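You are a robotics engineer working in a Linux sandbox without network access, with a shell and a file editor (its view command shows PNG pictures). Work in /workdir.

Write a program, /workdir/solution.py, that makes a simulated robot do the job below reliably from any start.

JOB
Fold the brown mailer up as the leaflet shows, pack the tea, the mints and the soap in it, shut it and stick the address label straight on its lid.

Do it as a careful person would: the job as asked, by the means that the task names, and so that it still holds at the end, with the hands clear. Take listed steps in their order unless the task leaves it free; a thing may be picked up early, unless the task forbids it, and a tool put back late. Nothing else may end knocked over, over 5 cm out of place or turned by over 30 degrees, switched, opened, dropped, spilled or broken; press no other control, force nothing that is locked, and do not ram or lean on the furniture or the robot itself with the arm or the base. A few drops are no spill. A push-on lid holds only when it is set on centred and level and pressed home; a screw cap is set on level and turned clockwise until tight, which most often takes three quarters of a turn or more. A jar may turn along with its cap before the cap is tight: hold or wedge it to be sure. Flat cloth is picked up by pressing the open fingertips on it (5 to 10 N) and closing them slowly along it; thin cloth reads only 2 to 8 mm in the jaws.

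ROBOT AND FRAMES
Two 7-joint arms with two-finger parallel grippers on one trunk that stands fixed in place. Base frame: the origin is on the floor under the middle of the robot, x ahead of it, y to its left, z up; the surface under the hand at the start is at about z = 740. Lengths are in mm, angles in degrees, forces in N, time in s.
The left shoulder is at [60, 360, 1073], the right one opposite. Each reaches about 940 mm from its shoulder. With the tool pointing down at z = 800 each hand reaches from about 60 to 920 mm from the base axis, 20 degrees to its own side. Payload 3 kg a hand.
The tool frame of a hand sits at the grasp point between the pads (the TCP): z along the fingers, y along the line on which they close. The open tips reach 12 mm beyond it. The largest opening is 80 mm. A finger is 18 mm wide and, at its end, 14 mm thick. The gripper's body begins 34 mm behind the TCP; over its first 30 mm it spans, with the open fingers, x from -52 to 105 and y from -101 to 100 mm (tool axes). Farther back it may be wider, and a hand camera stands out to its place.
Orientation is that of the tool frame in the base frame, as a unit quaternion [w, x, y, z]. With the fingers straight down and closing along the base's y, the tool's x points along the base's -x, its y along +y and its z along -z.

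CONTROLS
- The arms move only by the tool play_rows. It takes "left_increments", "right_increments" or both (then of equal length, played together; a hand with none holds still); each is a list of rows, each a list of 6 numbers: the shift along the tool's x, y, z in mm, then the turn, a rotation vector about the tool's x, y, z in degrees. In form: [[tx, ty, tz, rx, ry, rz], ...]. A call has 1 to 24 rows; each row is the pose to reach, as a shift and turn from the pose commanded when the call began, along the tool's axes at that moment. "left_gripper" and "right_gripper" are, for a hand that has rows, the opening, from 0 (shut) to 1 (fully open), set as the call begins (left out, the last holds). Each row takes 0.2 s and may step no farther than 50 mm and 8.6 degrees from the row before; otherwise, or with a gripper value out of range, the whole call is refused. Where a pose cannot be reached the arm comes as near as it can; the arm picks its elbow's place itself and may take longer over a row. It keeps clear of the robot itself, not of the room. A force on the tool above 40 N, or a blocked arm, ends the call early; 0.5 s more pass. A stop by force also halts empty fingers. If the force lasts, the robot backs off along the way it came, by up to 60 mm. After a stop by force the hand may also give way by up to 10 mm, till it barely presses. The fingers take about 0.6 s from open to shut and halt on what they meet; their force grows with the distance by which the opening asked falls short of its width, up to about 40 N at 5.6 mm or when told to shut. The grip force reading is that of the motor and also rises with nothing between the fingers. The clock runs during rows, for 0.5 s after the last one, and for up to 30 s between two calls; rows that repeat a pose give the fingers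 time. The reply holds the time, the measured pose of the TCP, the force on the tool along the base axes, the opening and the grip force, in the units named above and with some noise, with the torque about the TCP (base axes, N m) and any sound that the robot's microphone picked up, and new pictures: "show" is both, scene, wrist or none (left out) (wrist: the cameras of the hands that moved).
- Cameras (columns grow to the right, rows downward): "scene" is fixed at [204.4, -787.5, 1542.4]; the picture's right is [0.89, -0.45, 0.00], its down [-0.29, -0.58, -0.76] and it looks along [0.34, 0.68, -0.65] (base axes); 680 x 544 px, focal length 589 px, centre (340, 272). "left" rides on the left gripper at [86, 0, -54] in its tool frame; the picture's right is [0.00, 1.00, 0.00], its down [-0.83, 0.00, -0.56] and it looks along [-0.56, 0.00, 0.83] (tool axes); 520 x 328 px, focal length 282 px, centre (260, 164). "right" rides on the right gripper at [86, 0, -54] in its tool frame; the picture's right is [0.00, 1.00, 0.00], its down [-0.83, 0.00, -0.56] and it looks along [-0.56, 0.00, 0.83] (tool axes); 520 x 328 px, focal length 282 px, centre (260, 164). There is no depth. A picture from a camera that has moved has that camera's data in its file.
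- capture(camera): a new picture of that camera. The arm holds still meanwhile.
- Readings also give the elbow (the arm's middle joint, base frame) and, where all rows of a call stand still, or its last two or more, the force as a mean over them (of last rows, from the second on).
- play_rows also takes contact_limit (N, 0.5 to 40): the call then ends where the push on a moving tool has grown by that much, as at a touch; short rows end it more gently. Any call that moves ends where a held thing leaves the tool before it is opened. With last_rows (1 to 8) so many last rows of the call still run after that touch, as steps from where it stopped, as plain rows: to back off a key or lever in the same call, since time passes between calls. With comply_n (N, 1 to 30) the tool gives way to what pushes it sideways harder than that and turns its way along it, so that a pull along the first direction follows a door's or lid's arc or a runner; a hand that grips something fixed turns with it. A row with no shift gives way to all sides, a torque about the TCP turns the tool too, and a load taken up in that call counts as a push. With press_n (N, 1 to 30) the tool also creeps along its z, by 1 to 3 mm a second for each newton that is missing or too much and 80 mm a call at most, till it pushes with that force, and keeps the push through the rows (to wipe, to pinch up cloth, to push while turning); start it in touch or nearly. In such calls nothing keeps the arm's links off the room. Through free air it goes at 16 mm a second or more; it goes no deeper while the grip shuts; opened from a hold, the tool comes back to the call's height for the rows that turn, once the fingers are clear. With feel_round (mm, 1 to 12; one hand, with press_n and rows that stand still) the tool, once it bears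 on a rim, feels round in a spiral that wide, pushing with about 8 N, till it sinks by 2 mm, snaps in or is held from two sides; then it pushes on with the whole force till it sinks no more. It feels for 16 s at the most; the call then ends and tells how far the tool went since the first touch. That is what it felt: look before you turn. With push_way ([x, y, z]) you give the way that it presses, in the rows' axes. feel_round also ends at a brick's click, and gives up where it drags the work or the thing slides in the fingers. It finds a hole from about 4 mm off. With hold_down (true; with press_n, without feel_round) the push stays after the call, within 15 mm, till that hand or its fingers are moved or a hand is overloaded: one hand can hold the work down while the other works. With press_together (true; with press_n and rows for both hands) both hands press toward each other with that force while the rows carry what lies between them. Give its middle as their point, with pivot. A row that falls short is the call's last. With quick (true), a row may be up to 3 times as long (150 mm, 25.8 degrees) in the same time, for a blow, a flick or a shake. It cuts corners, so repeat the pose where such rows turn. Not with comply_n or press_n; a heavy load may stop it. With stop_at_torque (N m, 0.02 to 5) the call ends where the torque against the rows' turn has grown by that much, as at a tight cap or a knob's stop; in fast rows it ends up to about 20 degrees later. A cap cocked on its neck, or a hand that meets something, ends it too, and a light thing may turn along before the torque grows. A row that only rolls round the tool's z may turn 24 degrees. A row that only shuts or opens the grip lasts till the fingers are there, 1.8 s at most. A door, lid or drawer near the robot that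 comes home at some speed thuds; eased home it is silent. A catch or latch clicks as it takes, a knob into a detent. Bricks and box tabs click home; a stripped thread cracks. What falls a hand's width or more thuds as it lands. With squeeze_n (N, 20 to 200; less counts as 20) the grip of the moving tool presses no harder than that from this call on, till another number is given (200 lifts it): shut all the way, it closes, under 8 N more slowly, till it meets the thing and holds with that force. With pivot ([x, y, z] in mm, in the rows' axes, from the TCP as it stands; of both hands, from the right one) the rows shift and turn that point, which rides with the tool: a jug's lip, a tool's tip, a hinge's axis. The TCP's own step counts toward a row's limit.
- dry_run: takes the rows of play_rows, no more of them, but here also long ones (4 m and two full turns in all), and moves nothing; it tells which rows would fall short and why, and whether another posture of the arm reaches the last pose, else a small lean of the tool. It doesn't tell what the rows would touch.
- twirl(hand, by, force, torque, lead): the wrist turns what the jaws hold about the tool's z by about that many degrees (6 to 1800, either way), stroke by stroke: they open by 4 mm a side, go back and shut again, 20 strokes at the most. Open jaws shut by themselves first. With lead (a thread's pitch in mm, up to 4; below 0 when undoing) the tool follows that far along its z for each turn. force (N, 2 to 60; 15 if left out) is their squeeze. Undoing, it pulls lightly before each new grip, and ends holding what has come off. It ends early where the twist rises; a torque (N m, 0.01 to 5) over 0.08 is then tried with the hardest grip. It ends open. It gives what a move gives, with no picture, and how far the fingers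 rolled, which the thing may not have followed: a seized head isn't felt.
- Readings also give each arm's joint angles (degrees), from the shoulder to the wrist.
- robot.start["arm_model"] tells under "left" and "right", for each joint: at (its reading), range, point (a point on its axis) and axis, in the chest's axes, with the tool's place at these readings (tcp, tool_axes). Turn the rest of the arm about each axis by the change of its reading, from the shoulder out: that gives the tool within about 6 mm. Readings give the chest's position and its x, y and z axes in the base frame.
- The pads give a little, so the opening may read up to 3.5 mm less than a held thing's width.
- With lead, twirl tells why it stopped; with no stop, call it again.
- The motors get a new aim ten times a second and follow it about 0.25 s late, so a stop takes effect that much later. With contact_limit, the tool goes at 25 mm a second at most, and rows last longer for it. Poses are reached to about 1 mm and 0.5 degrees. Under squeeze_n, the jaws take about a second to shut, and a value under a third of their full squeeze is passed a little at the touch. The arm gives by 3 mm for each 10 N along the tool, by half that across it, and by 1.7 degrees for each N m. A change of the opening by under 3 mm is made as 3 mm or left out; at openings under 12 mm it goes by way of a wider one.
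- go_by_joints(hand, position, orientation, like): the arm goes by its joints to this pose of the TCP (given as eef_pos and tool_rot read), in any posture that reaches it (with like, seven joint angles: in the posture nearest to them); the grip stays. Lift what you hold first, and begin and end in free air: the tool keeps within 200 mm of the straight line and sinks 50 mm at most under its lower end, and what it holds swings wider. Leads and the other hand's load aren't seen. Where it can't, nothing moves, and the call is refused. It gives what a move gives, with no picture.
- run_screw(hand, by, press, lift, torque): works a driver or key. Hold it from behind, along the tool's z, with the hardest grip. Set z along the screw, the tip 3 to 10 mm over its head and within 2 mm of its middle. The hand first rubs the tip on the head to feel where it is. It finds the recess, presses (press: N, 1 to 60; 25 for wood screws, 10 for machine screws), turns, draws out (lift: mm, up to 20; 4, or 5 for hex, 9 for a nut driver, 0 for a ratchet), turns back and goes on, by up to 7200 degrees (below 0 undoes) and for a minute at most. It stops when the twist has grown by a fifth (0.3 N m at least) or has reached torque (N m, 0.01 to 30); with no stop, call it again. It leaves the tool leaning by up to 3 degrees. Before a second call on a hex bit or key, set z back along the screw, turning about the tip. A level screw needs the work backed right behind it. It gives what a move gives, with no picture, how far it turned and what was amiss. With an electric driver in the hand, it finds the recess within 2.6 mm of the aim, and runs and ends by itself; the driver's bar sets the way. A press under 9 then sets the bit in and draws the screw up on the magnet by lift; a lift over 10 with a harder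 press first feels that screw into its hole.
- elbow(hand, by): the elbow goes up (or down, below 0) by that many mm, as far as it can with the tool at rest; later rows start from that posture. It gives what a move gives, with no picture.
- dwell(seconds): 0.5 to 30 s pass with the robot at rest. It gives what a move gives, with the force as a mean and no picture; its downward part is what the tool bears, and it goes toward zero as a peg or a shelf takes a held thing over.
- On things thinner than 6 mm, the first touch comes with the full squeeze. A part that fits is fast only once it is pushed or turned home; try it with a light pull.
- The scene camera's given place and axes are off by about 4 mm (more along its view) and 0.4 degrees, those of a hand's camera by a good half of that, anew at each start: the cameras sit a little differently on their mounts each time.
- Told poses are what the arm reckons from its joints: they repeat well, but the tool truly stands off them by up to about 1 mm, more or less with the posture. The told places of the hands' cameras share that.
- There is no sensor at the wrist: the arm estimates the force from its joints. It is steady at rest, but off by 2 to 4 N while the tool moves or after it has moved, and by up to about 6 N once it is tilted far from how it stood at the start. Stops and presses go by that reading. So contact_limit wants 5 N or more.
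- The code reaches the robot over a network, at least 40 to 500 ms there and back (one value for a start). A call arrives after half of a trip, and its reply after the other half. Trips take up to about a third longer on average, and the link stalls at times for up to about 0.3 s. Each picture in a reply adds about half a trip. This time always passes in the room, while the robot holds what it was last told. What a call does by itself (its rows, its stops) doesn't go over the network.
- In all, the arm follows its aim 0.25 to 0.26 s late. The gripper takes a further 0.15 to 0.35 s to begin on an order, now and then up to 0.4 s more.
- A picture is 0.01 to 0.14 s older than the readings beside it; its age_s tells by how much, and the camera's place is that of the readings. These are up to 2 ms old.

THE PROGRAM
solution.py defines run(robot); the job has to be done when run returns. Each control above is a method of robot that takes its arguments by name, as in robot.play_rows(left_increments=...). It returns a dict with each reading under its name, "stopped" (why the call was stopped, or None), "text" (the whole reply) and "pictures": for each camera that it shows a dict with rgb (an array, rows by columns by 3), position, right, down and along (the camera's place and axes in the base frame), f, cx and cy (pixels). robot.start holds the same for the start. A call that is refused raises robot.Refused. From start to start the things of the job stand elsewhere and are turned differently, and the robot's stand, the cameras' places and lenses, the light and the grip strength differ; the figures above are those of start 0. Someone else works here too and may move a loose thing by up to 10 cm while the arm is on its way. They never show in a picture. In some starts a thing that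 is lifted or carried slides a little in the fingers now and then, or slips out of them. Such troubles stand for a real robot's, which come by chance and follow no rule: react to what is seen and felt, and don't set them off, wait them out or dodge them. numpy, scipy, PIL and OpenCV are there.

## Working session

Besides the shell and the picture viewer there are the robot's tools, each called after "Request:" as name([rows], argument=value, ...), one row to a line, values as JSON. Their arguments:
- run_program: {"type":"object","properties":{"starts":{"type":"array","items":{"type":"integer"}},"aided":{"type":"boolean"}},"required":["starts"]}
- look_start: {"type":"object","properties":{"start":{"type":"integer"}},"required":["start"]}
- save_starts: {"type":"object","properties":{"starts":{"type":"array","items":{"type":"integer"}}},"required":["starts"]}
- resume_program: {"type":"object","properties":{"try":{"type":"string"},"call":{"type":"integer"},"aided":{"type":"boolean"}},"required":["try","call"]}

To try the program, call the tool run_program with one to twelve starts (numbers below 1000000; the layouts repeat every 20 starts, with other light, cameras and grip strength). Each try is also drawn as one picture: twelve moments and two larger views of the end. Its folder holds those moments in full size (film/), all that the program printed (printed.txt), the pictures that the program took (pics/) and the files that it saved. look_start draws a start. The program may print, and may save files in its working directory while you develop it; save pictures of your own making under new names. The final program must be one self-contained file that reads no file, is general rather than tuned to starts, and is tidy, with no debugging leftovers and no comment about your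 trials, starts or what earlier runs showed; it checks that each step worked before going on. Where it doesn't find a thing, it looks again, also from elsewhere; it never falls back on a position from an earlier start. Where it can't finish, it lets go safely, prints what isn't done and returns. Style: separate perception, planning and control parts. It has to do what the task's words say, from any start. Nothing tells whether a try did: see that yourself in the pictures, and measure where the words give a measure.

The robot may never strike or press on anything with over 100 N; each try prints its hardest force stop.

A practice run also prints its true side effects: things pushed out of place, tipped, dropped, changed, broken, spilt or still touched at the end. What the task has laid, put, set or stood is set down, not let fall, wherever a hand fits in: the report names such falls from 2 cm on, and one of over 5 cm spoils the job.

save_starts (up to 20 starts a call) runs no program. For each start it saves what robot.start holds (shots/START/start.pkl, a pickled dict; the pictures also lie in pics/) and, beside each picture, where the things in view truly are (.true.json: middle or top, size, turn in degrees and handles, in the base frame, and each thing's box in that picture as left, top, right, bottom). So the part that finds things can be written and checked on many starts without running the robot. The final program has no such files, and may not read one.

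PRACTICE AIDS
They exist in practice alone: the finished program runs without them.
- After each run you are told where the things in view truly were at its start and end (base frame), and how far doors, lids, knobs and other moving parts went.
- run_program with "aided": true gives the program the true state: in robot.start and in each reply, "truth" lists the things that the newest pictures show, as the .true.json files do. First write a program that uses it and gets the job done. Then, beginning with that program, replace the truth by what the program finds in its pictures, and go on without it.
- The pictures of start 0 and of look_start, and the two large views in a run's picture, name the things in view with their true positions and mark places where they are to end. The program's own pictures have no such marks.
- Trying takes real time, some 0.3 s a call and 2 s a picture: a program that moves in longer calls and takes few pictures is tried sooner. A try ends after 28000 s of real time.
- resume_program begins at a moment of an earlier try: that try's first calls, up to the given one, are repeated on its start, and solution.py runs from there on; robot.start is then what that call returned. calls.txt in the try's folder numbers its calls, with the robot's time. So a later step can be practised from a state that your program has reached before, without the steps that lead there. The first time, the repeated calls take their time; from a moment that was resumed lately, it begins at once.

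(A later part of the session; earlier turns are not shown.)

```bash
cd /workdir && cat tmp/arm_old.py dev/geo.py dev/fake.py dev/kin.py tmp/truth.py
```

```text
LINKS = [(0, 333, 0), (0, 0, -90), (0, 316, 90), (82.5, 0, 90), (-82.5, 384, -90), (0, 0, 90), (88, 0, 90)]
JOINT_SIGN = vec(1, 1, 1, -1, 1, -1, 1)
JOINT_ZERO = vec(0, 0, 0, 0, 0, 180, 45)
JOINT_LOW = vec(-164, -99, -164, 6, -164, -33, -209)
JOINT_HIGH = vec(164, 99, 164, 174, 164, 179, 119)
ARM_FOOT = vec(60, -360, 740)
FLIP = vec(1, -1, 1)
# Balls that cover an arm: link (7 is the tool), centre in the link's frame, radius.
BALLS = np.array(
    [(2, 0, 0, z, 62) for z in (-220, -145, -70)] + [(3, 0, 0, z, 62) for z in (-60, 0, 60)]
    + [(4, 0, 0, z, 60) for z in (-310, -260, -210)] + [(4, 0, 82, z, 32) for z in (-180, -140, -100, -60)]
    + [(4, 0, 75, 0, 52), (6, 40, 40, 82, 30)] + [(5, 0, 0, z, 52) for z in (-70, -30, 10)]
    + [(6, 0, 0, z, 47) for z in (-45, -10, 25, 60)]
    + [(7, 0, y, z, 27) for y in (-80, -40, 0, 40, 80) for z in (-58, -95)]
    + [(7, 90, 0, -63, 19), (7, 55, 0, -82, 12), (7, -36, 0, -63, 24)], float)
ON_HAND = BALLS[:, 0] == 7
SEEDS = np.array([(*shoulder, 120, *wrist, roll)
                  for shoulder in ((10, 10, 0), (15, 55, 0), (-20, 20, 30), (-50, 40, 55), (-70, 65, 70),
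                                   (45, 20, -35), (65, 35, -55), (80, 50, -70))
                  for wrist in ((0, 70), (70, 50), (-70, 50)) for roll in (-130, -45, 40)], float)


def link_frames(joints):
    """Frames of the seven links and the tool of the right arm, for a stack of postures."""
    q = np.radians(JOINT_SIGN * joints + JOINT_ZERO)
    frames = np.zeros((len(q), 8, 4, 4))
    chain = np.eye(4)
    chain[:3, 3] = ARM_FOOT
    for i, (a, d, twist) in enumerate(LINKS):
        ca, sa = cos_sin(twist)
        c, s = np.cos(q[:, i]), np.sin(q[:, i])
        step = np.zeros((len(q), 4, 4))
        step[:, :3, 0] = np.c_[c, s * ca, s * sa]
        step[:, :3, 1] = np.c_[-s, c * ca, c * sa]
        step[:, :, 2:] = [[0, a], [-sa, -sa * d], [ca, ca * d], [0, 1]]
        frames[:, i] = chain = chain @ step
    tool = np.eye(4)
    tool[:3, :3], tool[2, 3] = rot_z(135), 207
    frames[:, 7] = chain @ tool
    return frames


def solve_joints(hand, joints, pose, rounds):
    """Least-motion inverse kinematics, as the arm does it. The left arm mirrors the right one."""
    p, R = pose if hand == 'right' else (pose[0] * FLIP, pose[1] * np.outer(FLIP, FLIP))
    for _ in range(rounds):
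        frames = link_frames(joints)
        tip = frames[:, 7, :3, 3]
        turn = Rotation.from_matrix(R @ frames[:, 7, :3, :3].transpose(0, 2, 1)).as_rotvec()
        miss = np.c_[(p - tip) / 1000, turn]
        if np.abs(miss).max() < 2e-4:
            break
        axes = frames[:, :7, :3, 2] * JOINT_SIGN[:, None]
        Jt = np.concatenate([np.cross(axes, tip[:, None] - frames[:, :7, :3, 3]) / 1000, axes], 2)
        change = np.degrees(Jt @ np.linalg.solve(Jt.transpose(0, 2, 1) @ Jt + 1e-5 * np.eye(6), miss[..., None]))[..., 0]
        change *= np.minimum(1, 12 / (np.abs(change).max(1, keepdims=True) + 1e-9))
        joints = np.clip(joints + change, JOINT_LOW, JOINT_HIGH)
    return joints, np.abs(miss).max(1) < 2e-3


def arm_balls(hand, joints):
    frames = link_frames(joints.reshape(-1, 7))[:, BALLS[:, 0].astype(int)]
    centres = (frames[..., :3, :3] @ BALLS[:, 1:4, None])[..., 0] + frames[..., :3, 3]
    return (centres if hand == 'right' else centres * FLIP).reshape(*joints.shape[:-1], -1, 3)


def arm_gap(balls_a, balls_b):
    """Least distance between two arms; hand against hand is left to the layout of each step."""
    gaps = np.linalg.norm(balls_a[..., :, None, :] - balls_b[..., None, :, :], axis=-1)
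    return (gaps - BALLS[:, 4, None] - BALLS[:, 4] + 100 * np.outer(ON_HAND, ON_HAND)).min()


def ways_along(hand, path, now):
    """Joint tracks that follow the path, best first, each with its merit (roughly degrees to spare)."""
    joints, good = solve_joints(hand, np.vstack([now, SEEDS]), path[0], 60)
    starts = []
    for q in joints[good]:
        if all(np.abs(q - other).max() > 10 for other in starts):
            starts.append(q)
    if not starts:
        return []
    track, good = [np.array(starts)], True
    for pose in spaced(path[0], path[1:], 30, 8):
        joints, reached = solve_joints(hand, track[-1], pose, 4)
        track.append(joints)
        good = good & reached
    ways = []
    for way in np.array(track + track[-1:]).transpose(1, 0, 2)[good & np.ones(len(starts), bool)]:
        spare = np.minimum(way - JOINT_LOW, JOINT_HIGH - way).min()
        haste = np.abs(np.diff(way, axis=0)).max()
        balls = arm_balls(hand, way[::3])
        height = (balls[:, :13, 2] - BALLS[:13, 4]).min() - TABLE
        merit = min(spare, 25, 45 - haste * 1.5, (height - 100) / 3) - np.abs(way[:, 2]).max() / 15
        ways.append((merit - np.abs(way[0] - now).max() / 60, way, balls))
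    return sorted(ways, key=lambda way: -way[0])


def choose_postures(paths, now):
    """Starting postures for the hands' paths that keep the joints free and the arms apart, and their merit."""
    options = [ways_along(hand, paths[hand], now[hand])[:10] if hand in paths
               else [(99, now[hand][None], arm_balls(hand, now[hand][None]))] for hand in HANDS]
    best = (-99, None)
    for merit_l, way_l, balls_l in options[0]:
        for merit_r, way_r, balls_r in options[1]:
            merit = min(merit_l, merit_r) + 0.01 * (min(merit_l, 25) + min(merit_r, 25))
            if merit > best[0]:
                few_l, few_r = (b[-1:] if len(b) < len(other) else b for b, other in ((balls_l, balls_r), (balls_r, balls_l)))
                merit = min(merit, arm_gap(few_l[:, None], few_r[None]) / 2 if len(few_l) != len(few_r) else arm_gap(few_l, few_r) / 2)
            if merit > best[0]:
                best = (merit, {'left': way_l[0], 'right': way_r[0]})
    return best
import numpy as np, math, cv2
from scipy.spatial import ConvexHull
from scipy.spatial.transform import Rotation as Rot
from kin import *
def _R(ax,d): return Rot.from_rotvec(np.array(ax,float)*d,degrees=True).as_matrix()
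def boxv(x,y,z): return np.array([[a,b,c] for a in x for b in y for c in z],float)
class Convex:
    def __init__(s,name,v,sp=6):
        s.name=name; s.v=np.array(v,float); H=ConvexHull(s.v); s.eq=np.unique(H.equations.round(5),axis=0); s.tri=H.simplices; s.n=H.equations[:,:3]
        pts=[]
        for t in s.tri:
            a,b,c=s.v[t]; n=max(1,int(np.ceil(max(np.linalg.norm(b-a),np.linalg.norm(c-a),np.linalg.norm(c-b))/sp)))
            pts+=[a+(b-a)*i/n+(c-a)*j/n for i in range(n+1) for j in range(n+1-i)]
        pts=np.array(pts); _,i=np.unique((pts/(sp*0.6)).round(),axis=0,return_index=True); s.pts=np.vstack([s.v,pts[i]])
    def sdf(s,P): return (P@s.eq[:,:3].T+s.eq[:,3]).max(1)
cyl=lambda r,z0,z1,n=12:[[r*math.cos(2*math.pi*i/n),r*math.sin(2*math.pi*i/n),z] for i in range(n) for z in(z0,z1)]
BODY=[Convex('body',np.vstack([boxv((-17,17),(-92,92),(-34,)),boxv((-21,21),(-102,102),(-44,)),boxv((-24,24),(-100,100),(-100,)),boxv((-32,32),(-30,30),(-100,))]),8),
      Convex('lamp',boxv((-52,-20),(-18,18),(-44,-82))),
      Convex('cam',boxv((-12,12),(-13,13),(-12,12))@_R((0,1,0),-34).T+(90,0,-63)),
      Convex('bracket',np.vstack([boxv((25,),(-5,5),(-98,-88)),boxv((82,),(-5,5),(-77,-67))])),
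      Convex('link7',cyl(46,-100,-165),12),
      Convex('cable',boxv((-8,8),(-104,104),(-100,-122)),10)]
def _fing(sg): return [Convex('tip',boxv((-8.8,8.8),(0,sg*14.2),(-5,12.2)),2.5),
     Convex('shank',np.vstack([boxv((-8.8,8.8),(sg*8,sg*14.5),(-5,)),boxv((-10.5,10.5),(sg*12,sg*26),(-22,-34))]),4)]
FING={1:_fing(1),-1:_fing(-1)}
def hand(p,R,w):
    out=[(c,np.array(p,float),R) for c in BODY]
    for sg in(1,-1): out+=[(c,p+R@[0,sg*w/2,0],R) for c in FING[sg]]
    return out
def capsules(h,r):
    F=frames('right',r); mir=np.array([1,1 if h=='right' else -1,1]); P=lambda i,*v:(F[i-1]@[*v,1])[:3]*mir
    return [('l1',P(1,0,0,-333),P(1,0,0,-50),62),('l2',P(2,0,0,-60),P(2,0,0,60),62),('l3',P(3,0,0,-220),P(3,0,0,-70),62),('l4',P(4,0,0,-60),P(4,0,0,60),62),
      ('l5a',P(5,0,0,-310),P(5,0,0,-210),60),('l5b',P(5,0,80,-200),P(5,0,85,-40),30),('l5c',P(5,0,75,0),P(5,0,76,0),52),('l6',P(6,0,0,-70),P(6,0,0,10),52),('l7',P(7,0,0,-45),P(7,0,0,60),46),('l7b',P(7,35,35,82),P(7,45,45,82),26)]
def segd(a,b,c,d):
    t=np.linspace(0,1,12)[:,None]; return ptseg(a+(b-a)*t,c,d).min()
def ptseg(P,c,d):
    u=d-c; t=np.clip((P-c)@u/max(u@u,1e-9),0,1); return np.linalg.norm(P-c-t[:,None]*u,axis=1)
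def world(part): c,p,R=part; return c.pts@R.T+p
def gap(A,B):
    best=(1e9,'','')
    for a in A:
        Pa=None
        for b in B:
            ca=a[0].v.mean(0); cb=b[0].v.mean(0)
            lb=np.linalg.norm(a[2]@ca+a[1]-b[2]@cb-b[1])-np.linalg.norm(a[0].v-ca,axis=1).max()-np.linalg.norm(b[0].v-cb,axis=1).max()
            if lb>best[0]: continue
            if Pa is None: Pa=world(a)
            d=min(b[0].sdf((Pa-b[1])@b[2]).min(),a[0].sdf((world(b)-a[1])@a[2]).min())
            if d<best[0]: best=(d,a[0].name,b[0].name)
    return (round(float(best[0]),1),)+best[1:]
def armgap(rl,rr,wl=80,wr=80):
    CL,CR=capsules('left',rl),capsules('right',rr); FL,FR=frames('left',rl)[7],frames('right',rr)[7]
    HL,HR=hand(FL[:3,3],FL[:3,:3],wl),hand(FR[:3,3],FR[:3,:3],wr)
    o=[gap(HL,HR)]
    o+=[(segd(a[1],a[2],b[1],b[2])-a[3]-b[3],a[0],b[0]) for a in CL[2:] for b in CR[2:]]
    for H,C,f in((HL,CR,1),(HR,CL,-1)):
        for x in H:
            P=world(x)
            o+=[(ptseg(P,c[1],c[2]).min()-c[3],)+(x[0].name,c[0])[::f] for c in C[4:]]
    m=min(o); return (round(float(m[0]),1),)+m[1:]
def lowest(H,skip=('tip',)): return min((round(float((c.v@R.T+p)[:,2].min()-740),1),c.name) for c,p,R in H if c.name not in skip)
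# ---- blank
def prism(name,poly): return Convex(name,[[x,y,z] for x,y in poly for z in(-1.5,1.5)],4)
def rectp(x0,x1,y0,y1): return [(x0,y0),(x1,y0),(x1,y1),(x0,y1)]
PAN={'base':(None,None,None,rectp(-103,103,-61.5,61.5)),
 'fw':('base',(0,-61.5),(-1,0),rectp(-101,101,-126.7,-61.5)),'bw':('base',(0,61.5),(1,0),rectp(-101,101,61.5,126.6)),
 'lid':('bw',(0,126.6),(1,0),rectp(-93,93,126.6,246)),'tf':('lid',(0,246.1),(1,0),[(-87.3,246),(87.3,246),(87.3,285),(82,298),(68,304),(-68,304),(-82,298),(-87.3,285)])}
for k,sg in(('r',1),('l',-1)):
    m=lambda P,sy=1:[(sg*x,sy*y) for x,y in P]; ax=(0,-sg)
    ear=[(101,65),(154,65),(157.5,68.5),(157.5,109),(133,123),(101,125)]
    PAN[k+'fe']=('fw',(sg*99.9,0),ax,m(ear,-1)); PAN[k+'be']=('bw',(sg*99.9,0),ax,m(ear))
    PAN[k+'ow']=('base',(sg*103.2,0),ax,m(rectp(103.2,168.3,-63,63))); PAN[k+'wt']=(k+'ow',(sg*168.3,0),ax,m(rectp(168.3,175,-59.3,59.3)))
    PAN[k+'iw']=(k+'wt',(sg*175,0),ax,m([(175,-59),(238.3,-56.3),(238.3,56.3),(175,59)]))
    PAN[k+'lw']=('lid',(sg*92,0),ax,m([(93,129.5),(100,129.5),(112,135),(125,146),(137,161),(148,179),(148,220),(93,239)]))
PC={k:prism(k,v[3]) for k,v in PAN.items()}
def blank(c,yaw,ang,skip=()):
    T={'base':(np.array([c[0],c[1],741.5]),_R((0,0,1),yaw))}
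    for k,(par,piv,ax,_) in PAN.items():
        if par is None: continue
        p,R=T[par]; Q=_R((*ax,0),ang.get(k,0)); v=np.array([*piv,0.]); T[k]=(p+R@(v-Q@v),R@Q)
    return [(PC[k],*T[k]) for k in PAN if k not in skip]
def render(groups,caps=(),views=((200,25),),centre=(450,0,790),scale=1.5,size=(640,480)):
    ims=[]
    for az,el in views:
        d=-np.array([math.cos(math.radians(el))*math.cos(math.radians(az)),math.cos(math.radians(el))*math.sin(math.radians(az)),math.sin(math.radians(el))])
        rt=np.array([-math.sin(math.radians(az)),math.cos(math.radians(az)),0]); dn=np.cross(d,rt); M=np.array([rt,dn,d])
        im=np.full((size[1],size[0],3),235,np.uint8); zb=np.full(size[::-1],1e9)
        def tri(v,col):
            q=(v-centre)@M.T; u=q[:,:2]*scale+np.array(size)/2
            x0,y0=np.maximum(np.floor(u.min(0)).astype(int),0); x1,y1=np.minimum(np.ceil(u.max(0)).astype(int)+1,size)
            if x0>=x1 or y0>=y1: return
            A=np.column_stack([u,np.ones(3)])
            if abs(np.linalg.det(A))<1e-6: return
            X,Y=np.meshgrid(np.arange(x0,x1),np.arange(y0,y1)); B=np.stack([X,Y,X*0+1],-1)@np.linalg.inv(A)
            z=B@q[:,2]; m=(B.min(-1)>=-1e-6)&(z<zb[y0:y1,x0:x1]); zb[y0:y1,x0:x1][m]=z[m]; im[y0:y1,x0:x1][m]=col
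        L=-d+0.5*rt-0.8*dn; L/=np.linalg.norm(L)
        for parts,col in groups:
            for c,p,R in parts:
                for t,n in zip(c.tri,c.n):
                    if (R@n)@d<0: tri(c.v[t]@R.T+p,np.array(col)*(0.6+0.4*((R@n)@L)))
        for (nm,a,b,r),col in caps:
            sp=np.array([[math.cos(e)*math.cos(t),math.cos(e)*math.sin(t),math.sin(e)] for e in np.linspace(-1.3,1.3,5) for t in np.linspace(0,6.28,9)[:-1]])*r
            v=np.vstack([a+sp,b+sp]); H=ConvexHull(v)
            for t,n in zip(H.simplices,H.equations[:,:3]):
                if n@d<0: tri(v[t],np.array(col)*(0.6+0.4*(n@L)))
        e=(np.abs(np.diff(zb,axis=0,prepend=zb[:1]))>6)|(np.abs(np.diff(zb,axis=1,prepend=zb[:,:1]))>6); im[e]=im[e]//3
        ims.append(im)
    return np.hstack(ims)
"""Kinematic stand-in for the robot: checks reach and clearances of a program offline."""
import sys,pickle; sys.path+=['/workdir/dev','/workdir/tmp']
from geo import *
def R2q(R): x,y,z,w=Rot.from_matrix(R).as_quat(); return [w,x,y,z]
class Fake:
    Refused=Exception
    def __init__(s,start=None,joints=None,quiet=False):
        st=pickle.load(open(f'/workdir/shots/{start}/start.pkl','rb'))
        s.j={h:np.array(joints[h] if joints else st[h+'_joint angles']) for h in('left','right')}; s.w={'left':80,'right':80}; s.n=0; s.hist=[]; s.bad=[]; s.quiet=quiet
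        s.start=s.reply()
        from truth import truth
        T=truth(start); s.start['truth']=list(T.values()); s.obst=[]
        for t in T.values():
            if t['name']=='label feeder':
                Q=Rot.from_euler('z',t['yaw'],degrees=True).as_matrix(); s.obst=[(Convex('feeder',boxv((-62,62),(-62,62),(0,77)),10),np.array([*t['centre'][:2],740.]),Q)]
    def reply(s):
        r={'stopped':None,'text':'','time':0,'pictures':{}}
        for h in s.j:
            F=frames(h,s.j[h])[7]; r.update({h+'_eef_pos':F[:3,3].round(1).tolist(),h+'_tool_rot':R2q(F[:3,:3]),h+'_wrist_force':[0,0,0],h+'_torque':[0,0,0],h+'_grip_width':s.w[h],h+'_grip_force':0,h+'_joint angles':s.j[h].round(1).tolist()})
        return r
    def go_by_joints(s,hand,position,orientation,like=None):
        s.n+=1; w,x,y,z=orientation; s.j[hand],ep,ea=ik(hand,s.j[hand] if like is None else like,np.array(position),Rot.from_quat([x,y,z,w]).as_matrix(),it=200); return s.reply()
    def capture(s,camera): s.n+=1; return {'truth':[],'pictures':{}}
    def dwell(s,seconds): s.n+=1; return s.reply()
    def play_rows(s,**a):
        s.n+=1; H=[h for h in s.j if h+'_increments' in a]; F0={h:frames(h,s.j[h])[7] for h in H}; worst=(1e9,); low=(1e9,); short=0
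        for h in H:
            if h+'_gripper' in a: s.w[h]=a[h+'_gripper']*80
        N=len(a[H[0]+'_increments'])
        for i in range(N):
            for h in H:
                row=np.array(a[h+'_increments'][i]); p=F0[h][:3,3]+F0[h][:3,:3]@row[:3]; R=F0[h][:3,:3]@Rot.from_rotvec(row[3:],degrees=True).as_matrix()
                s.j[h],ep,ea=ik(h,s.j[h],p,R); short=max(short,ep,ea); low=min(low,lowest(hand(p,R,s.w[h]))+(h,))
                if s.obst and (i%3==2 or i==N-1) and p[2]<900: worst=min(worst,gap(hand(p,R,s.w[h]),s.obst))
            if i%3==2 or i==N-1: worst=min(worst,armgap(s.j['left'],s.j['right'],s.w['left'],s.w['right']))
        s.hist.append(({h:s.j[h].copy() for h in s.j},dict(s.w)))
        marg={h:np.minimum(s.j[h]-LO,HI-s.j[h]) for h in H}
        if worst[0]<25 or low[0]<4 or short>0.5 or min(m.min() for m in marg.values())<4:
            s.bad.append((min(worst[0],low[0]*4,-short*10 if short>0.5 else 99,min(m.min() for m in marg.values())*4),f'[call {s.n}] gap {worst} low {low} short {short:.1f} '+str({h[0]:s.j[h].round().astype(int).tolist() for h in H})))
        return s.reply()
    def show(s,k,c,yaw,ang,out='/workdir/tmp/a.png',**kw):
        j,w=s.hist[k]; G=[(blank(c,yaw,ang),(200,150,90))]; C=[]
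        for h,col in(('left',(120,160,255)),('right',(255,130,130))):
            F=frames(h,j[h])[7]; G.append((hand(F[:3,3],F[:3,:3],w[h]),col)); C+=[(x,col) for x in capsules(h,j[h])[4:]]
        cv2.imwrite(out,render(G,C,centre=(c[0],c[1],830),**kw)[...,::-1])
if __name__=='__main__':
    import importlib.util,io,contextlib
    sp=importlib.util.spec_from_file_location('sol','/workdir/solution.py'); m=importlib.util.module_from_spec(sp); sp.loader.exec_module(m)
    f=Fake(int(sys.argv[1]))
    if getattr(m,'RESUME',None):
        f.n=m.RESUME[0]
        for h in f.j:
            p,R=map(np.array,m.RESUME[1][h]); j=m.RESUME[2][h] if len(m.RESUME)>2 else f.j[h]; f.j[h]=ik(h,np.array(j),p,R,it=300)[0]
        f.start=dict(f.reply(),truth=f.start['truth'])
    with contextlib.redirect_stdout(io.StringIO()): m.run(f)
    print('calls',f.n,'flagged',len(f.bad)); [print(t) for _,t in sorted(f.bad)[:4]]
    if len(sys.argv)>2: exec(sys.argv[2])
import numpy as np, math
from scipy.spatial.transform import Rotation as Rot
DH=[(0,333,0),(0,0,-90),(0,316,90),(82.5,0,90),(-82.5,384,-90),(0,0,90),(88,0,90)]
SIGN={'right':np.array([1,1,1,-1,1,-1,1.]),'left':np.array([-1,1,-1,-1,-1,-1,-1.])}
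OFF={'right':np.array([0,0,0,0,0,180,45.]),'left':np.array([0,0,0,0,0,180,-45.])}
BASE={'right':np.array([60,-360,740.]),'left':np.array([60,360,740.])}
LO=np.array([-164,-99,-164,6,-164,-33,-209.]); HI=np.array([164,99,164,174,164,179,119.])
def _rz(d):
    c,s=math.cos(math.radians(d)),math.sin(math.radians(d)); return np.array([[c,-s,0],[s,c,0],[0,0,1.]])
MOUNT={'right':_rz(-45+180),'left':_rz(45+180)}
def frames(h,r):
    q=np.radians(SIGN[h]*r+OFF[h]); T=np.eye(4); T[:3,3]=BASE[h]; out=[]
    for (a,d,al),t in zip(DH,q):
        ca,sa=math.cos(math.radians(al)),math.sin(math.radians(al)); c,s=math.cos(t),math.sin(t)
        T=T@np.array([[c,-s,0,a],[s*ca,c*ca,-sa,-sa*d],[s*sa,c*sa,ca,ca*d],[0,0,0,1]]); out.append(T)
    E=np.eye(4); E[:3,:3]=MOUNT[h]; E[2,3]=207
    out.append(T@E); return np.array(out)
def jac(h,F):
    z=F[:7,:3,2]*SIGN[h][:,None]; p=F[:7,:3,3]
    return np.vstack([np.cross(z,F[7,:3,3]-p).T/1000,z.T])
def ik(h,r,p,R,it=30,W=None,null=None):
    r=np.array(r,float); W=np.ones(7) if W is None else W
    for i in range(it):
        F=frames(h,r); e=np.r_[(p-F[7,:3,3])/1000,Rot.from_matrix(R@F[7,:3,:3].T).as_rotvec()]
        if np.linalg.norm(e)<1e-5: break
        J=jac(h,F); w=W.copy()
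        for k in range(2):
            dq=np.degrees((w[:,None]*J.T)@np.linalg.solve(J@(w[:,None]*J.T)+1e-5*np.eye(6),e))
            hit=((r+dq>HI)|(r+dq<LO))&(w>1e-6)
            if not hit.any(): break
            w[hit]=1e-9
        r=np.clip(r+dq*min(1,10/max(1e-9,np.abs(dq).max())),LO,HI)
    F=frames(h,r)
    return r,np.linalg.norm(p-F[7,:3,3]),np.degrees(np.linalg.norm(Rot.from_matrix(R@F[7,:3,:3].T).as_rotvec()))
def track(h,r,poses,**k):
    out=[]
    for p,R in poses:
        r,ep,ea=ik(h,r,p,R,**k); out.append((r,ep,ea))
    return out
def family(h,p,R,seeds=None):
    """postures along the self-motion, from seeds with the elbow swung out and in"""
    out=[]
    for j1,j2,j3 in [(10,10,0),(-20,20,30),(-50,40,55),(-70,65,70),(45,20,-35),(80,40,-65),(100,65,-80)]:
        for j5,j6 in ((0,60),(70,50),(-70,50)):
            for j7 in (-130,-45,40):
                r,ep,ea=ik(h,[j1,j2,j3,125,j5,j6,j7],p,R,it=60)
                if ep<0.5 and ea<0.3 and all(np.abs(r-o).max()>12 for o in out): out.append(r)
    return out
def rate(h,r,poses):
    js=[r]
    for p,R in poses:
        r,ep,ea=ik(h,r,p,R,it=12)
        if max(ep,ea)>0.5: return None
        js.append(r)
    js=np.array(js); return np.minimum(js-LO,HI-js).min(),np.abs(np.diff(js,axis=0)).max(),js
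import json,pickle,numpy as np
def truth(s):
    T={}
    for c in ['scene','left','right']:
        for t in json.load(open(f'/workdir/shots/{s}/pics/000_{c}.true.json'))['things']:
            T[t['name']]=t
    return T
if __name__=='__main__':
  names=set()
  for s in range(20):
    T=truth(s); names|=set(T)
    st=pickle.load(open(f'/workdir/shots/{s}/start.pkl','rb'))
    m=T['brown mailer']
    fw=T.get('brown mailer front wall')
    ang=None
    if fw: d=np.array(fw['centre'])-m['centre']; ang=round(np.degrees(np.arctan2(d[1],d[0])))
    print(s,'M',m['centre'],m['size'],m['yaw'],'frontdir',ang,'chest',st['chest position'],np.round(st['pictures']['scene']['position']))
    print('     ',*[(n[:5],T[n]['centre'],T[n]['size'],T[n]['yaw']) for n in ['tea','mints','soap','address label'] if n in T])
  print(names)
```

```bash
cd /workdir && for r in 050 051 054 055 058 059 061 062; do echo "== $r"; sed -n '/^def run/,$p' runs/$r/solution.py; done; cat mk; cat lg; cat mont; cat tmp/lay.py
```

```text
== 050
== 051
== 054
== 055
== 058
== 059
== 061
== 062
#!/bin/bash
# usage: ./mk [RUN CALL] < body.py
cd /workdir; sed -e '/^#ARM/r tmp/arm_old.py' tmp/lib1.py > solution.py
if [ -n "$1" ]; then echo "RESUME=$(grep -h "^($2, " runs/$1*/state.txt)" >> solution.py; fi
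cat >> solution.py
#!/bin/bash
cat /workdir/runs/$1*/log.txt | sed -E "s/'(lbe|rbe|lfe|rfe|liw|low|lwt|row|rwt|riw)': [0-9.]*,? ?//g"
#!/usr/bin/env python
import cv2,glob,numpy as np,sys
# mont RUN PATTERN COLS SCALE [LAST] [rot] [x0,y0,x1,y1]
a=sys.argv; F=sorted(glob.glob(f'/workdir/runs/{a[1]}*/pics/*{a[2]}.png'),key=lambda f:int(f.split('/')[-1].split('_')[0])); n=int(a[3]); s=float(a[4])
if len(a)>5: F=eval('F['+a[5]+']') if ':' in a[5] else [F[int(i)] for i in a[5].split(',')]
I=[]
for f in F:
    i=cv2.imread(f)
    if len(a)>7: x0,y0,x1,y1=map(int,a[7].split(',')); i=i[y0:y1,x0:x1]
    if len(a)>6: i=np.ascontiguousarray(np.rot90(i,int(a[6])))
    i=cv2.resize(i,None,fx=s,fy=s,interpolation=cv2.INTER_CUBIC); cv2.putText(i,f.split('/')[-1][:-4],(3,14),0,.45,(0,255,255)); I.append(i)
H=max(i.shape[0] for i in I); W=max(i.shape[1] for i in I); I=[np.pad(i,((0,H-i.shape[0]),(0,W-i.shape[1]),(0,0))) for i in I]
I+=[I[0]*0]*(-len(I)%n); cv2.imwrite('/workdir/tmp/a.png',np.vstack([np.hstack(I[k:k+n]) for k in range(0,len(I),n)]))
import sys; sys.path+=['/workdir/dev','/workdir/tmp']
from geo import *; from truth import truth
from rect import load,rect
ims=[]
for s in range(20):
    T=truth(s); S=0.3
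    pic=load(f'shots/{s}/pics/000_scene.png')
    im=rect(pic,(0,0),-90,(-650,650),(50,1050),740,S).copy()
    uv=lambda p:(int((650-p[1])*S),int((1050-p[0])*S))
    m=T['brown mailer']
    for c,p,R in blank(m['centre'],m['yaw'],{}):
        P=(c.v@R.T+p)[::2]; cv2.polylines(im,[np.array([uv(q) for q in P])],True,(255,255,0),1)
    for n,t in T.items():
        if n.startswith('brown') or 'goal' in n: continue
        a=np.radians(t['yaw']); R=np.array([[np.cos(a),-np.sin(a)],[np.sin(a),np.cos(a)]])
        P=np.array([[1,1],[1,-1],[-1,-1],[-1,1]])*np.array(t['size'][:2])/2@R.T+t['centre'][:2]
        cv2.polylines(im,[np.array([uv(q) for q in P])],True,(255,0,0),1)
    for x in range(200,1000,200):
        for y in range(-600,601,200): cv2.circle(im,uv((x,y)),1,(0,0,255),-1)
    cv2.putText(im,str(s),(3,16),0,0.6,(255,0,255),2); ims.append(im)
cv2.imwrite('tmp/a.png',np.vstack([np.hstack(ims[i:i+4]) for i in range(0,20,4)])[...,::-1])
print(list(T))sed: can't read runs/050/solution.py: No such file or directory
sed: can't read runs/051/solution.py: No such file or directory
sed: can't read runs/054/solution.py: No such file or directory
sed: can't read runs/055/solution.py: No such file or directory
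sed: can't read runs/058/solution.py: No such file or directory
sed: can't read runs/059/solution.py: No such file or directory
sed: can't read runs/061/solution.py: No such file or directory
sed: can't read runs/062/solution.py: No such file or directory
```

```bash
cd /workdir && python tmp/truth.py | cut -c1-260
```

```text
0 M [570.0, -114.0, 741.0] [206.0, 123.0, 3.0] 62.0 frontdir -28 chest [-0.2, -0.1, 1073.2] [ 204. -788. 1542.]
      ('tea', [550.0, 219.0, 750.0], [72.0, 46.0, 21.0], -29.0) ('mints', [763.0, 155.0, 749.0], [62.0, 42.0, 18.0], 26.0) ('soap', [437.0, 246.0, 750.0], [70.0, 48.0, 21.0], -169.0) ('addre', [738.0, -449.0, 815.0], [62.0, 85.0, 0.0], -69.0)
1 M [504.0, -2.0, 741.0] [206.0, 123.0, 3.0] -73.0 frontdir None chest [-0.1, -0.2, 1072.8] [ 260.  -83. 1725.]
      ('tea', [626.0, 408.0, 750.0], [72.0, 46.0, 21.0], 169.0) ('mints', [659.0, 310.0, 749.0], [62.0, 42.0, 18.0], 65.0) ('soap', [435.0, 302.0, 750.0], [70.0, 48.0, 21.0], -126.0) ('addre', [648.0, -230.0, 815.0], [62.0, 85.0, 0.0], -85.0)
2 M [358.0, -54.0, 741.0] [206.0, 123.0, 3.0] -98.0 frontdir None chest [-0.0, -0.0, 1072.8] [ 132.  644. 1541.]
      ('tea', [476.0, 350.0, 750.0], [72.0, 46.0, 21.0], 134.0) ('mints', [364.0, 424.0, 749.0], [62.0, 42.0, 18.0], -14.0) ('soap', [320.0, 245.0, 750.0], [70.0, 48.0, 21.0], -113.0) ('addre', [428.0, -394.0, 815.0], [62.0, 85.0, 0.0], -99.0)
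3 M [328.0, 75.0, 741.0] [206.0, 123.0, 3.0] -96.0 frontdir None chest [-0.0, 0.2, 1072.8] [ 232. -948. 1653.]
      ('tea', [454.0, 366.0, 750.0], [72.0, 46.0, 21.0], 59.0) ('mints', [534.0, 253.0, 749.0], [62.0, 42.0, 18.0], -172.0) ('soap', [303.0, 391.0, 750.0], [70.0, 48.0, 21.0], 126.0) ('addre', [615.0, -275.0, 815.0], [62.0, 85.0, 0.0], -91.0)
4 M [549.0, -10.0, 741.0] [206.0, 123.0, 3.0] -137.0 frontdir None chest [0.1, -0.1, 1072.9] [ 331.  174. 1802.]
      ('tea', [660.0, 342.0, 750.0], [72.0, 46.0, 21.0], -41.0) ('mints', [424.0, 374.0, 749.0], [62.0, 42.0, 18.0], 11.0) ('soap', [526.0, 270.0, 750.0], [70.0, 48.0, 21.0], -29.0) ('addre', [464.0, -291.0, 815.0], [62.0, 85.0, 0.0], -110.0)
5 M [470.0, -62.0, 741.0] [206.0, 123.0, 3.0] 27.0 frontdir -63 chest [0.1, 0.1, 1072.9] [ 250. -616. 1580.]
      ('tea', [479.0, 287.0, 750.0], [72.0, 46.0, 21.0], 126.0) ('mints', [306.0, 231.0, 749.0], [62.0, 42.0, 18.0], 35.0) ('soap', [368.0, 364.0, 750.0], [70.0, 48.0, 21.0], -58.0) ('addre', [556.0, -341.0, 815.0], [62.0, 85.0, 0.0], -93.0)
6 M [440.0, 175.0, 741.0] [206.0, 123.0, 3.0] -117.0 frontdir None chest [0.0, 0.0, 1072.8] [ 390.  355. 1789.]
      ('tea', [715.0, 427.0, 750.0], [72.0, 46.0, 21.0], -110.0) ('mints', [533.0, 468.0, 749.0], [62.0, 42.0, 18.0], 145.0) ('soap', [406.0, 450.0, 750.0], [70.0, 48.0, 21.0], 148.0) ('addre', [603.0, -135.0, 815.0], [62.0, 85.0, 0.0], -84.0)
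7 M [577.0, -140.0, 741.0] [206.0, 123.0, 3.0] -2.0 frontdir -92 chest [0.1, 0.0, 1073.1] [   48. -1009.  1644.]
      ('tea', [679.0, 250.0, 750.0], [72.0, 46.0, 21.0], 70.0) ('mints', [443.0, 245.0, 749.0], [62.0, 42.0, 18.0], -30.0) ('soap', [630.0, 344.0, 750.0], [70.0, 48.0, 21.0], -92.0) ('addre', [530.0, -432.0, 815.0], [62.0, 85.0, 0.0], -109.0)
8 M [438.0, 134.0, 741.0] [206.0, 123.0, 3.0] -173.0 frontdir 97 chest [0.2, -0.1, 1073.0] [ 138. 1128. 1612.]
      ('tea', [473.0, 412.0, 750.0], [72.0, 46.0, 21.0], -166.0) ('mints', [323.0, 460.0, 749.0], [62.0, 42.0, 18.0], -17.0) ('soap', [373.0, 314.0, 750.0], [70.0, 48.0, 21.0], -35.0)
9 M [424.0, -83.0, 741.0] [206.0, 123.0, 3.0] -100.0 frontdir None chest [0.1, 0.1, 1072.8] [ 464. -816. 1351.]
      ('tea', [649.0, 225.0, 750.0], [72.0, 46.0, 21.0], 138.0) ('mints', [349.0, 289.0, 749.0], [62.0, 42.0, 18.0], -126.0) ('soap', [568.0, 356.0, 750.0], [70.0, 48.0, 21.0], -34.0) ('addre', [539.0, -387.0, 815.0], [62.0, 85.0, 0.0], -125.0)
10 M [345.0, 65.0, 741.0] [206.0, 123.0, 3.0] -68.0 frontdir None chest [0.1, -0.0, 1073.0] [ 124.  892. 1891.]
      ('tea', [357.0, 426.0, 750.0], [72.0, 46.0, 21.0], 84.0) ('mints', [606.0, 312.0, 749.0], [62.0, 42.0, 18.0], -145.0) ('soap', [491.0, 452.0, 750.0], [70.0, 48.0, 21.0], 38.0) ('addre', [453.0, -325.0, 815.0], [62.0, 85.0, 0.0], -69.0)
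11 M [407.0, 16.0, 741.0] [206.0, 123.0, 3.0] -90.0 frontdir 179 chest [0.0, 0.1, 1073.2] [  21. 1395. 1831.]
      ('tea', [563.0, 431.0, 750.0], [72.0, 46.0, 21.0], -11.0) ('mints', [336.0, 398.0, 749.0], [62.0, 42.0, 18.0], 92.0) ('soap', [454.0, 432.0, 750.0], [70.0, 48.0, 21.0], 101.0) ('addre', [492.0, -289.0, 815.0], [62.0, 85.0, 0.0], -120.0)
12 M [325.0, -59.0, 741.0] [206.0, 123.0, 3.0] -81.0 frontdir None chest [0.1, -0.1, 1073.0] [ 104.  682. 1412.]
      ('tea', [580.0, 210.0, 750.0], [72.0, 46.0, 21.0], -77.0) ('mints', [387.0, 187.0, 749.0], [62.0, 42.0, 18.0], 115.0) ('soap', [434.0, 363.0, 750.0], [70.0, 48.0, 21.0], 31.0) ('addre', [503.0, -346.0, 815.0], [62.0, 85.0, 0.0], -124.0)
13 M [463.0, -119.0, 741.0] [206.0, 123.0, 3.0] -90.0 frontdir None chest [-0.1, 0.0, 1073.1] [ 330. -139. 1783.]
      ('tea', [382.0, 261.0, 750.0], [72.0, 46.0, 21.0], 133.0) ('mints', [550.0, 344.0, 749.0], [62.0, 42.0, 18.0], 37.0) ('soap', [492.0, 215.0, 750.0], [70.0, 48.0, 21.0], -41.0) ('addre', [533.0, -353.0, 815.0], [62.0, 85.0, 0.0], -101.0)
14 M [410.0, -25.0, 741.0] [206.0, 123.0, 3.0] -49.0 frontdir -139 chest [0.2, -0.0, 1073.1] [ 220. -815. 1382.]
      ('tea', [355.0, 259.0, 750.0], [72.0, 46.0, 21.0], 60.0) ('mints', [601.0, 302.0, 749.0], [62.0, 42.0, 18.0], 69.0) ('soap', [342.0, 359.0, 750.0], [70.0, 48.0, 21.0], -35.0) ('addre', [574.0, -381.0, 815.0], [62.0, 85.0, 0.0], -80.0)
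15 M [521.0, 103.0, 741.0] [206.0, 123.0, 3.0] -137.0 frontdir 133 chest [-0.1, -0.0, 1073.0] [ 276. -646. 1549.]
      ('tea', [514.0, 340.0, 750.0], [72.0, 46.0, 21.0], -171.0) ('mints', [410.0, 459.0, 749.0], [62.0, 42.0, 18.0], 76.0) ('soap', [419.0, 317.0, 750.0], [70.0, 48.0, 21.0], -8.0) ('addre', [482.0, -384.0, 815.0], [62.0, 85.0, 0.0], -110.0)
16 M [500.0, -135.0, 741.0] [206.0, 123.0, 3.0] -76.0 frontdir None chest [0.0, 0.1, 1073.1] [ 129. -722. 1501.]
      ('tea', [522.0, 210.0, 750.0], [72.0, 46.0, 21.0], 21.0) ('mints', [629.0, 216.0, 749.0], [62.0, 42.0, 18.0], 72.0) ('soap', [462.0, 319.0, 750.0], [70.0, 48.0, 21.0], 81.0) ('addre', [687.0, -439.0, 815.0], [62.0, 85.0, 0.0], -110.0)
17 M [558.0, 52.0, 741.0] [206.0, 123.0, 3.0] -154.0 frontdir 117 chest [-0.0, 0.1, 1073.2] [ 102. -651. 1498.]
      ('tea', [604.0, 303.0, 750.0], [72.0, 46.0, 21.0], -15.0) ('mints', [441.0, 345.0, 749.0], [62.0, 42.0, 18.0], 57.0) ('soap', [467.0, 258.0, 750.0], [70.0, 48.0, 21.0], -15.0) ('addre', [467.0, -412.0, 815.0], [62.0, 85.0, 0.0], -104.0)
18 M [569.0, 179.0, 741.0] [206.0, 123.0, 3.0] -163.0 frontdir 107 chest [-0.0, -0.1, 1073.1] [   61. -1255.  1725.]
      ('tea', [631.0, 428.0, 750.0], [72.0, 46.0, 21.0], -28.0) ('mints', [520.0, 531.0, 749.0], [62.0, 42.0, 18.0], -14.0) ('soap', [524.0, 423.0, 750.0], [70.0, 48.0, 21.0], -47.0) ('addre', [652.0, -265.0, 815.0], [62.0, 85.0, 0.0], -81.0)
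19 M [535.0, -46.0, 741.0] [206.0, 123.0, 3.0] -116.0 frontdir None chest [-0.0, -0.1, 1073.0] [-707. 1332. 2137.]
      ('tea', [669.0, 298.0, 750.0], [72.0, 46.0, 21.0], -90.0) ('mints', [578.0, 339.0, 749.0], [62.0, 42.0, 18.0], -113.0) ('soap', [476.0, 239.0, 750.0], [70.0, 48.0, 21.0], 70.0) ('addre', [499.0, -409.0, 815.0], [62.0, 85.0, 0.0], -92.0)
{'label feeder', 'brown mailer', 'soap', 'brown mailer left inner wall', 'brown mailer left wall top', 'mints', 'brown mailer left lid wing', 'brown mailer left back ear', 'brown mailer right wall top', 'tea', 'brown mailer lid', 'brown mailer right inner wall
```

```bash
cd /workdir && ls runs | tail -15; ls runs/050* runs/062*; for r in 050 051 052 054 055 058 059 061 062; do echo "== $r"; sed -n '/^def run/,$p' runs/$r*/solution.py; done
```

```text
048_start9
049_start9
050_start9
051_start9
052_start9
053_start9
054_start9
055_start9
056_start9
057_start9
058_start9
059_start9
060_start9
061_start9
062_start9
runs/050_start9:
calls.txt
film
film.png
log.txt
pics
printed.txt
solution.py
state.txt

runs/062_start9:
calls.txt
film
film.png
log.txt
pics
printed.txt
solution.py
state.txt
== 050
def run(robot):
    b=Bot(robot); f=frame(460.7,-40.4,-95.3)
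    opF(b,f,1,99.9,57.6,-92,-90,'right front ear',(-52,-5))
    opF(b,f,-1,99.9,57.6,-92,-90,'left front ear',(52,-5))
    g=frame(430-61.5,0,-90); w='left'; h='right'; up=lambda P,z:(P[0]+V(0,0,z),P[1])
    T=[(0,0,0,0),(25,25,0,-5),(50,50,0,-10),(80,75,5,-12),(96,80,16,-12),(140,85,55,30),(176,88,88,65)]; lift=[earpin(g,-1,*t[1:]) for t in T]
    p,R=earpin(f,-1,0,0,0); RH=g.o(-90,45); H=touch(g,'bw',{},(0,98),RH,80,side=1)
    q=ready(b,{w:[(p+V(0,0,150),R),(p,R)]+lift[:5],h:[up(H,110),H]})
    goj(b,w,p+V(0,0,150),R,q[w]); b.play({w:[(p+V(0,0,40),R),(p,R)]},grip={w:30},step=20); b.grip(w,0,n=5,verbose=True)
    b.play({w:[lift[0]]},step=12,astep=3,verbose=True); b.look(tag='dragged')
    goj(b,h,*up(H,110),q[h]); holdon(b,h,H,22); print('holder',stat(b,g,h))
    for A in (range(1,16,2),range(18,51,4),range(54,97,3)):
        b.play({w:[earpin(g,-1,*tab(T,t)) for t in A]}); print(b.n,tab(T,A[-1]),earang(g,b.meas(w)),stat(b,g,w),stat(b,g,h)); b.look()
    b.play({h:[(b.cmd[h][0]+V(10,0,15),RH),(b.cmd[h][0]+V(70,-60,90),RH)]},step=15); print(b.n,earang(g,b.meas(w)),stat(b,g,w)); home(b,h); b.look()
    for A in (range(100,141,4),range(144,177,4)):
        b.play({w:[earpin(g,-1,*tab(T,t),off=(0,-4)) for t in A]}); print(b.n,tab(T,A[-1]),earang(g,b.meas(w)),stat(b,g,w)); b.look()
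== 051
def run(robot):
    b=Bot(robot); g=frame(435.5-61.5,0,-90); w='left'; h='right'
    P=earpin(g,-1,88,88,65,off=(0,-4.5),u=38.7,v=52.1); b.play({w:[P]},step=2); b.look(tag='C')
    H=roofpose(g,h); start,sw,ro,pu=sidepath(g,-1)
    q=ready(b,{h:[up(H,90),H],w:[up(start,90),start]+sw+ro+pu})
    goj(b,h,*up(H,90),q[h]); b.play({h:[up(H,20),up(H,5)]},grip={h:36}); b.play({h:[up(H,-4)]},step=1.5); print(stat(b,g,h),stat(b,g,w)); b.look()
    b.grip(w,24); b.play({h:[b.cmd[h]]*8},press_n=24,hold_down=True,push_way=[float(v) for v in H[1].T@V(0,0,-1)]); print('holder',g.R.T@(b.meas(h)[0]-H[0]),stat(b,g,h)); b.sync(h)
    b.play({w:[back(b.cmd[w],60),(b.cmd[w][0]+V(60,70,110),b.cmd[w][1])]},step=30); b.look(tag='held')
    side(b,g,-1,q)
== 052
def run(robot):
    b=Bot(robot); g=frame(435.5-61.5,0,-90); b.sync('left')
    squeeze(b,g,-1,(13,0)); b.look('left')
== 054
def run(robot):
    b=Bot(robot); g=frame(435.5-61.5,1.5,-90); w='left'; h='right'
    for y in (-4,-8,-12,-16,0,8,0,-8,-14,0):
        b.play({w:[strad(g,-1,b.last[w+'_grip_width'],y)]},astep=1.5,step=2); print(b.n,y,b.last[w+'_grip_width'],b.last[w+'_grip_force'],stat(b,g,w),'|',stat(b,g,h),short(b,w,'left outer wall','left wall top','left inner wall'))
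    b.grip(w,26); b.look()
== 055
def run(robot):
    b=Bot(robot); g=frame(435.5-61.5,2,-89.4); w='left'; h='right'
    b.grip(w,0); b.play({w:[strad(g,-1,11,9)]},grip={w:0},astep=2,step=3); b.grip(w,30); b.play({w:[back(b.cmd[w],70),up(back(b.cmd[w],90),60)]},step=20); b.look(w)
    home(b,w); home(b,h); b.look(tag='left done'); w,h=h,w
    H=ridge(g,-40); start,sw,ro,pu=sidepath(g,1)
    q=ready(b,{h:[up(H,90),H],w:[up(start,90),start]+sw+ro+pu})
    ridgeon(b,g,h,-40,q[h]); b.look(tag='held'); side(b,g,1,q); b.rel(w,V(20,0,70)); wing(b,g,1)
    home(b,w); home(b,h); b.look(tag='right done'); w,h=h,w
    H=ridge(g,40); p1,out,p2,p3=wingpath(g,-1)
    q=ready(b,{h:[up(H,90),H],w:[up(p1[0],170)]+p1+p2})
    ridgeon(b,g,h,40,q[h]); wing(b,g,-1,q); home(b,w); home(b,h); b.look(tag='wings done')
== 058
def run(robot):
    b=Bot(robot); g=frame(373.5,2,-89.6); u=frame(470,70,180)
    upright(b,g,u); home(b,'left'); b.look()
    P=lambda *a:tuckpin(u,0,*a); P1=[P(min(4,x/5),x,-min(3,x/3)) for x in range(0,101,10)]; S=[template(u,0,*x) for x in SH]
    q=ready(b,{'left':[up(P1[0],50)]+P1+P1[::-1]+S,'right':[backstop(u)]})
    backstop_on(b,u,q); prefold(b,u,'left',0); shut(b,u,'left',0)
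== 059
def run(robot):
    b=Bot(robot); u=frame(470,70,180); w='left'
    P=lambda *a:tuckpin(u,0,*a); P2=[P(l,np.interp(l,[6,16,50],[88,72,38]),-3) for l in range(6,51,2)]; P3=[P(l,np.interp(l,[22,46],[46,42]),np.interp(l,[22,46],[0,-3])) for l in range(46,21,-4)]
    for X in(P2,P3): b.play({w:X}); print(b.n,stat(b,u,w),'|',stat(b,u,OTHER[w])); b.look()
    b.grip(w,40); b.play({w:[back(b.cmd[w],45)]}); b.look(tag='prefolded')
    shut(b,u,'left',0)
== 061
def run(robot):
    b=Bot(robot); L=frame(539,-387,-125); w='right'; t=35; P=lambda y,z:labpose(L,y,z,t)
    q=ready(b,{w:[P(-75,150),P(-60,77),P(-29,77),P(-10,150)]}); goj(b,w,*P(-75,150),q[w]); b.play({w:[P(-60,77)]},grip={w:30}); b.play({w:[P(-29,77)]},step=8); b.look(w,'scene'); print(lab(b))
    b.grip(w,0,n=5,verbose=True); b.look(w,'scene'); print(lab(b))
    b.play({w:[P(-26,90),P(-20,105)]},step=5,verbose=True); b.look(w,'scene'); print(lab(b))
    b.play({w:[P(-10,125),P(-10,170)]},step=5,verbose=True); b.look(w,'scene'); print(lab(b))
== 062
def run(robot):
    b=Bot(robot); L=frame(451,97.5,0); w='right'; t=35; P=lambda y,z:labpose(L,y,z,t)
    lay=[P(42.5-math.sqrt((74.8-(49-d)/30)**2-d*d),66.5+d) for d in(49,44,38,32,26,20)]
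    RH=L.o(90,-20); H=lambda y,z:(L.p(0,y,z)-RH@V(8.8,0,12.2),RH)
    q=ready(b,{w:[P(-14,210)]+lay,'left':[H(60,200),H(20,66)]})
    b.rel(w,V(0,0,50)); goj(b,w,*P(-14,210),q[w]); b.play({w:[P(-14,125)]}); b.look(w); print(lab(b))
    b.play({w:lay},step=4,verbose=True); b.look(w); print(lab(b))
    goj(b,'left',*H(60,200),q['left']); b.play({'left':[H(20,90),H(20,72)]},grip={'left':25}); b.play({'left':[H(20,63)]},step=1.5,verbose=True); b.look(w,'left'); print(lab(b))
    b.grip(w,12,n=5,verbose=True); b.look(w); print(lab(b))
    p,R=b.cmd[w]
    for d in(4,8,14,25): b.play({w:[(p+V(0,-d,0),R)]},step=2,verbose=True); b.look(w); print(lab(b))
```

```bash
cd /workdir && python tmp/lay.py >/dev/null; echo ok
```

```text
ok
```

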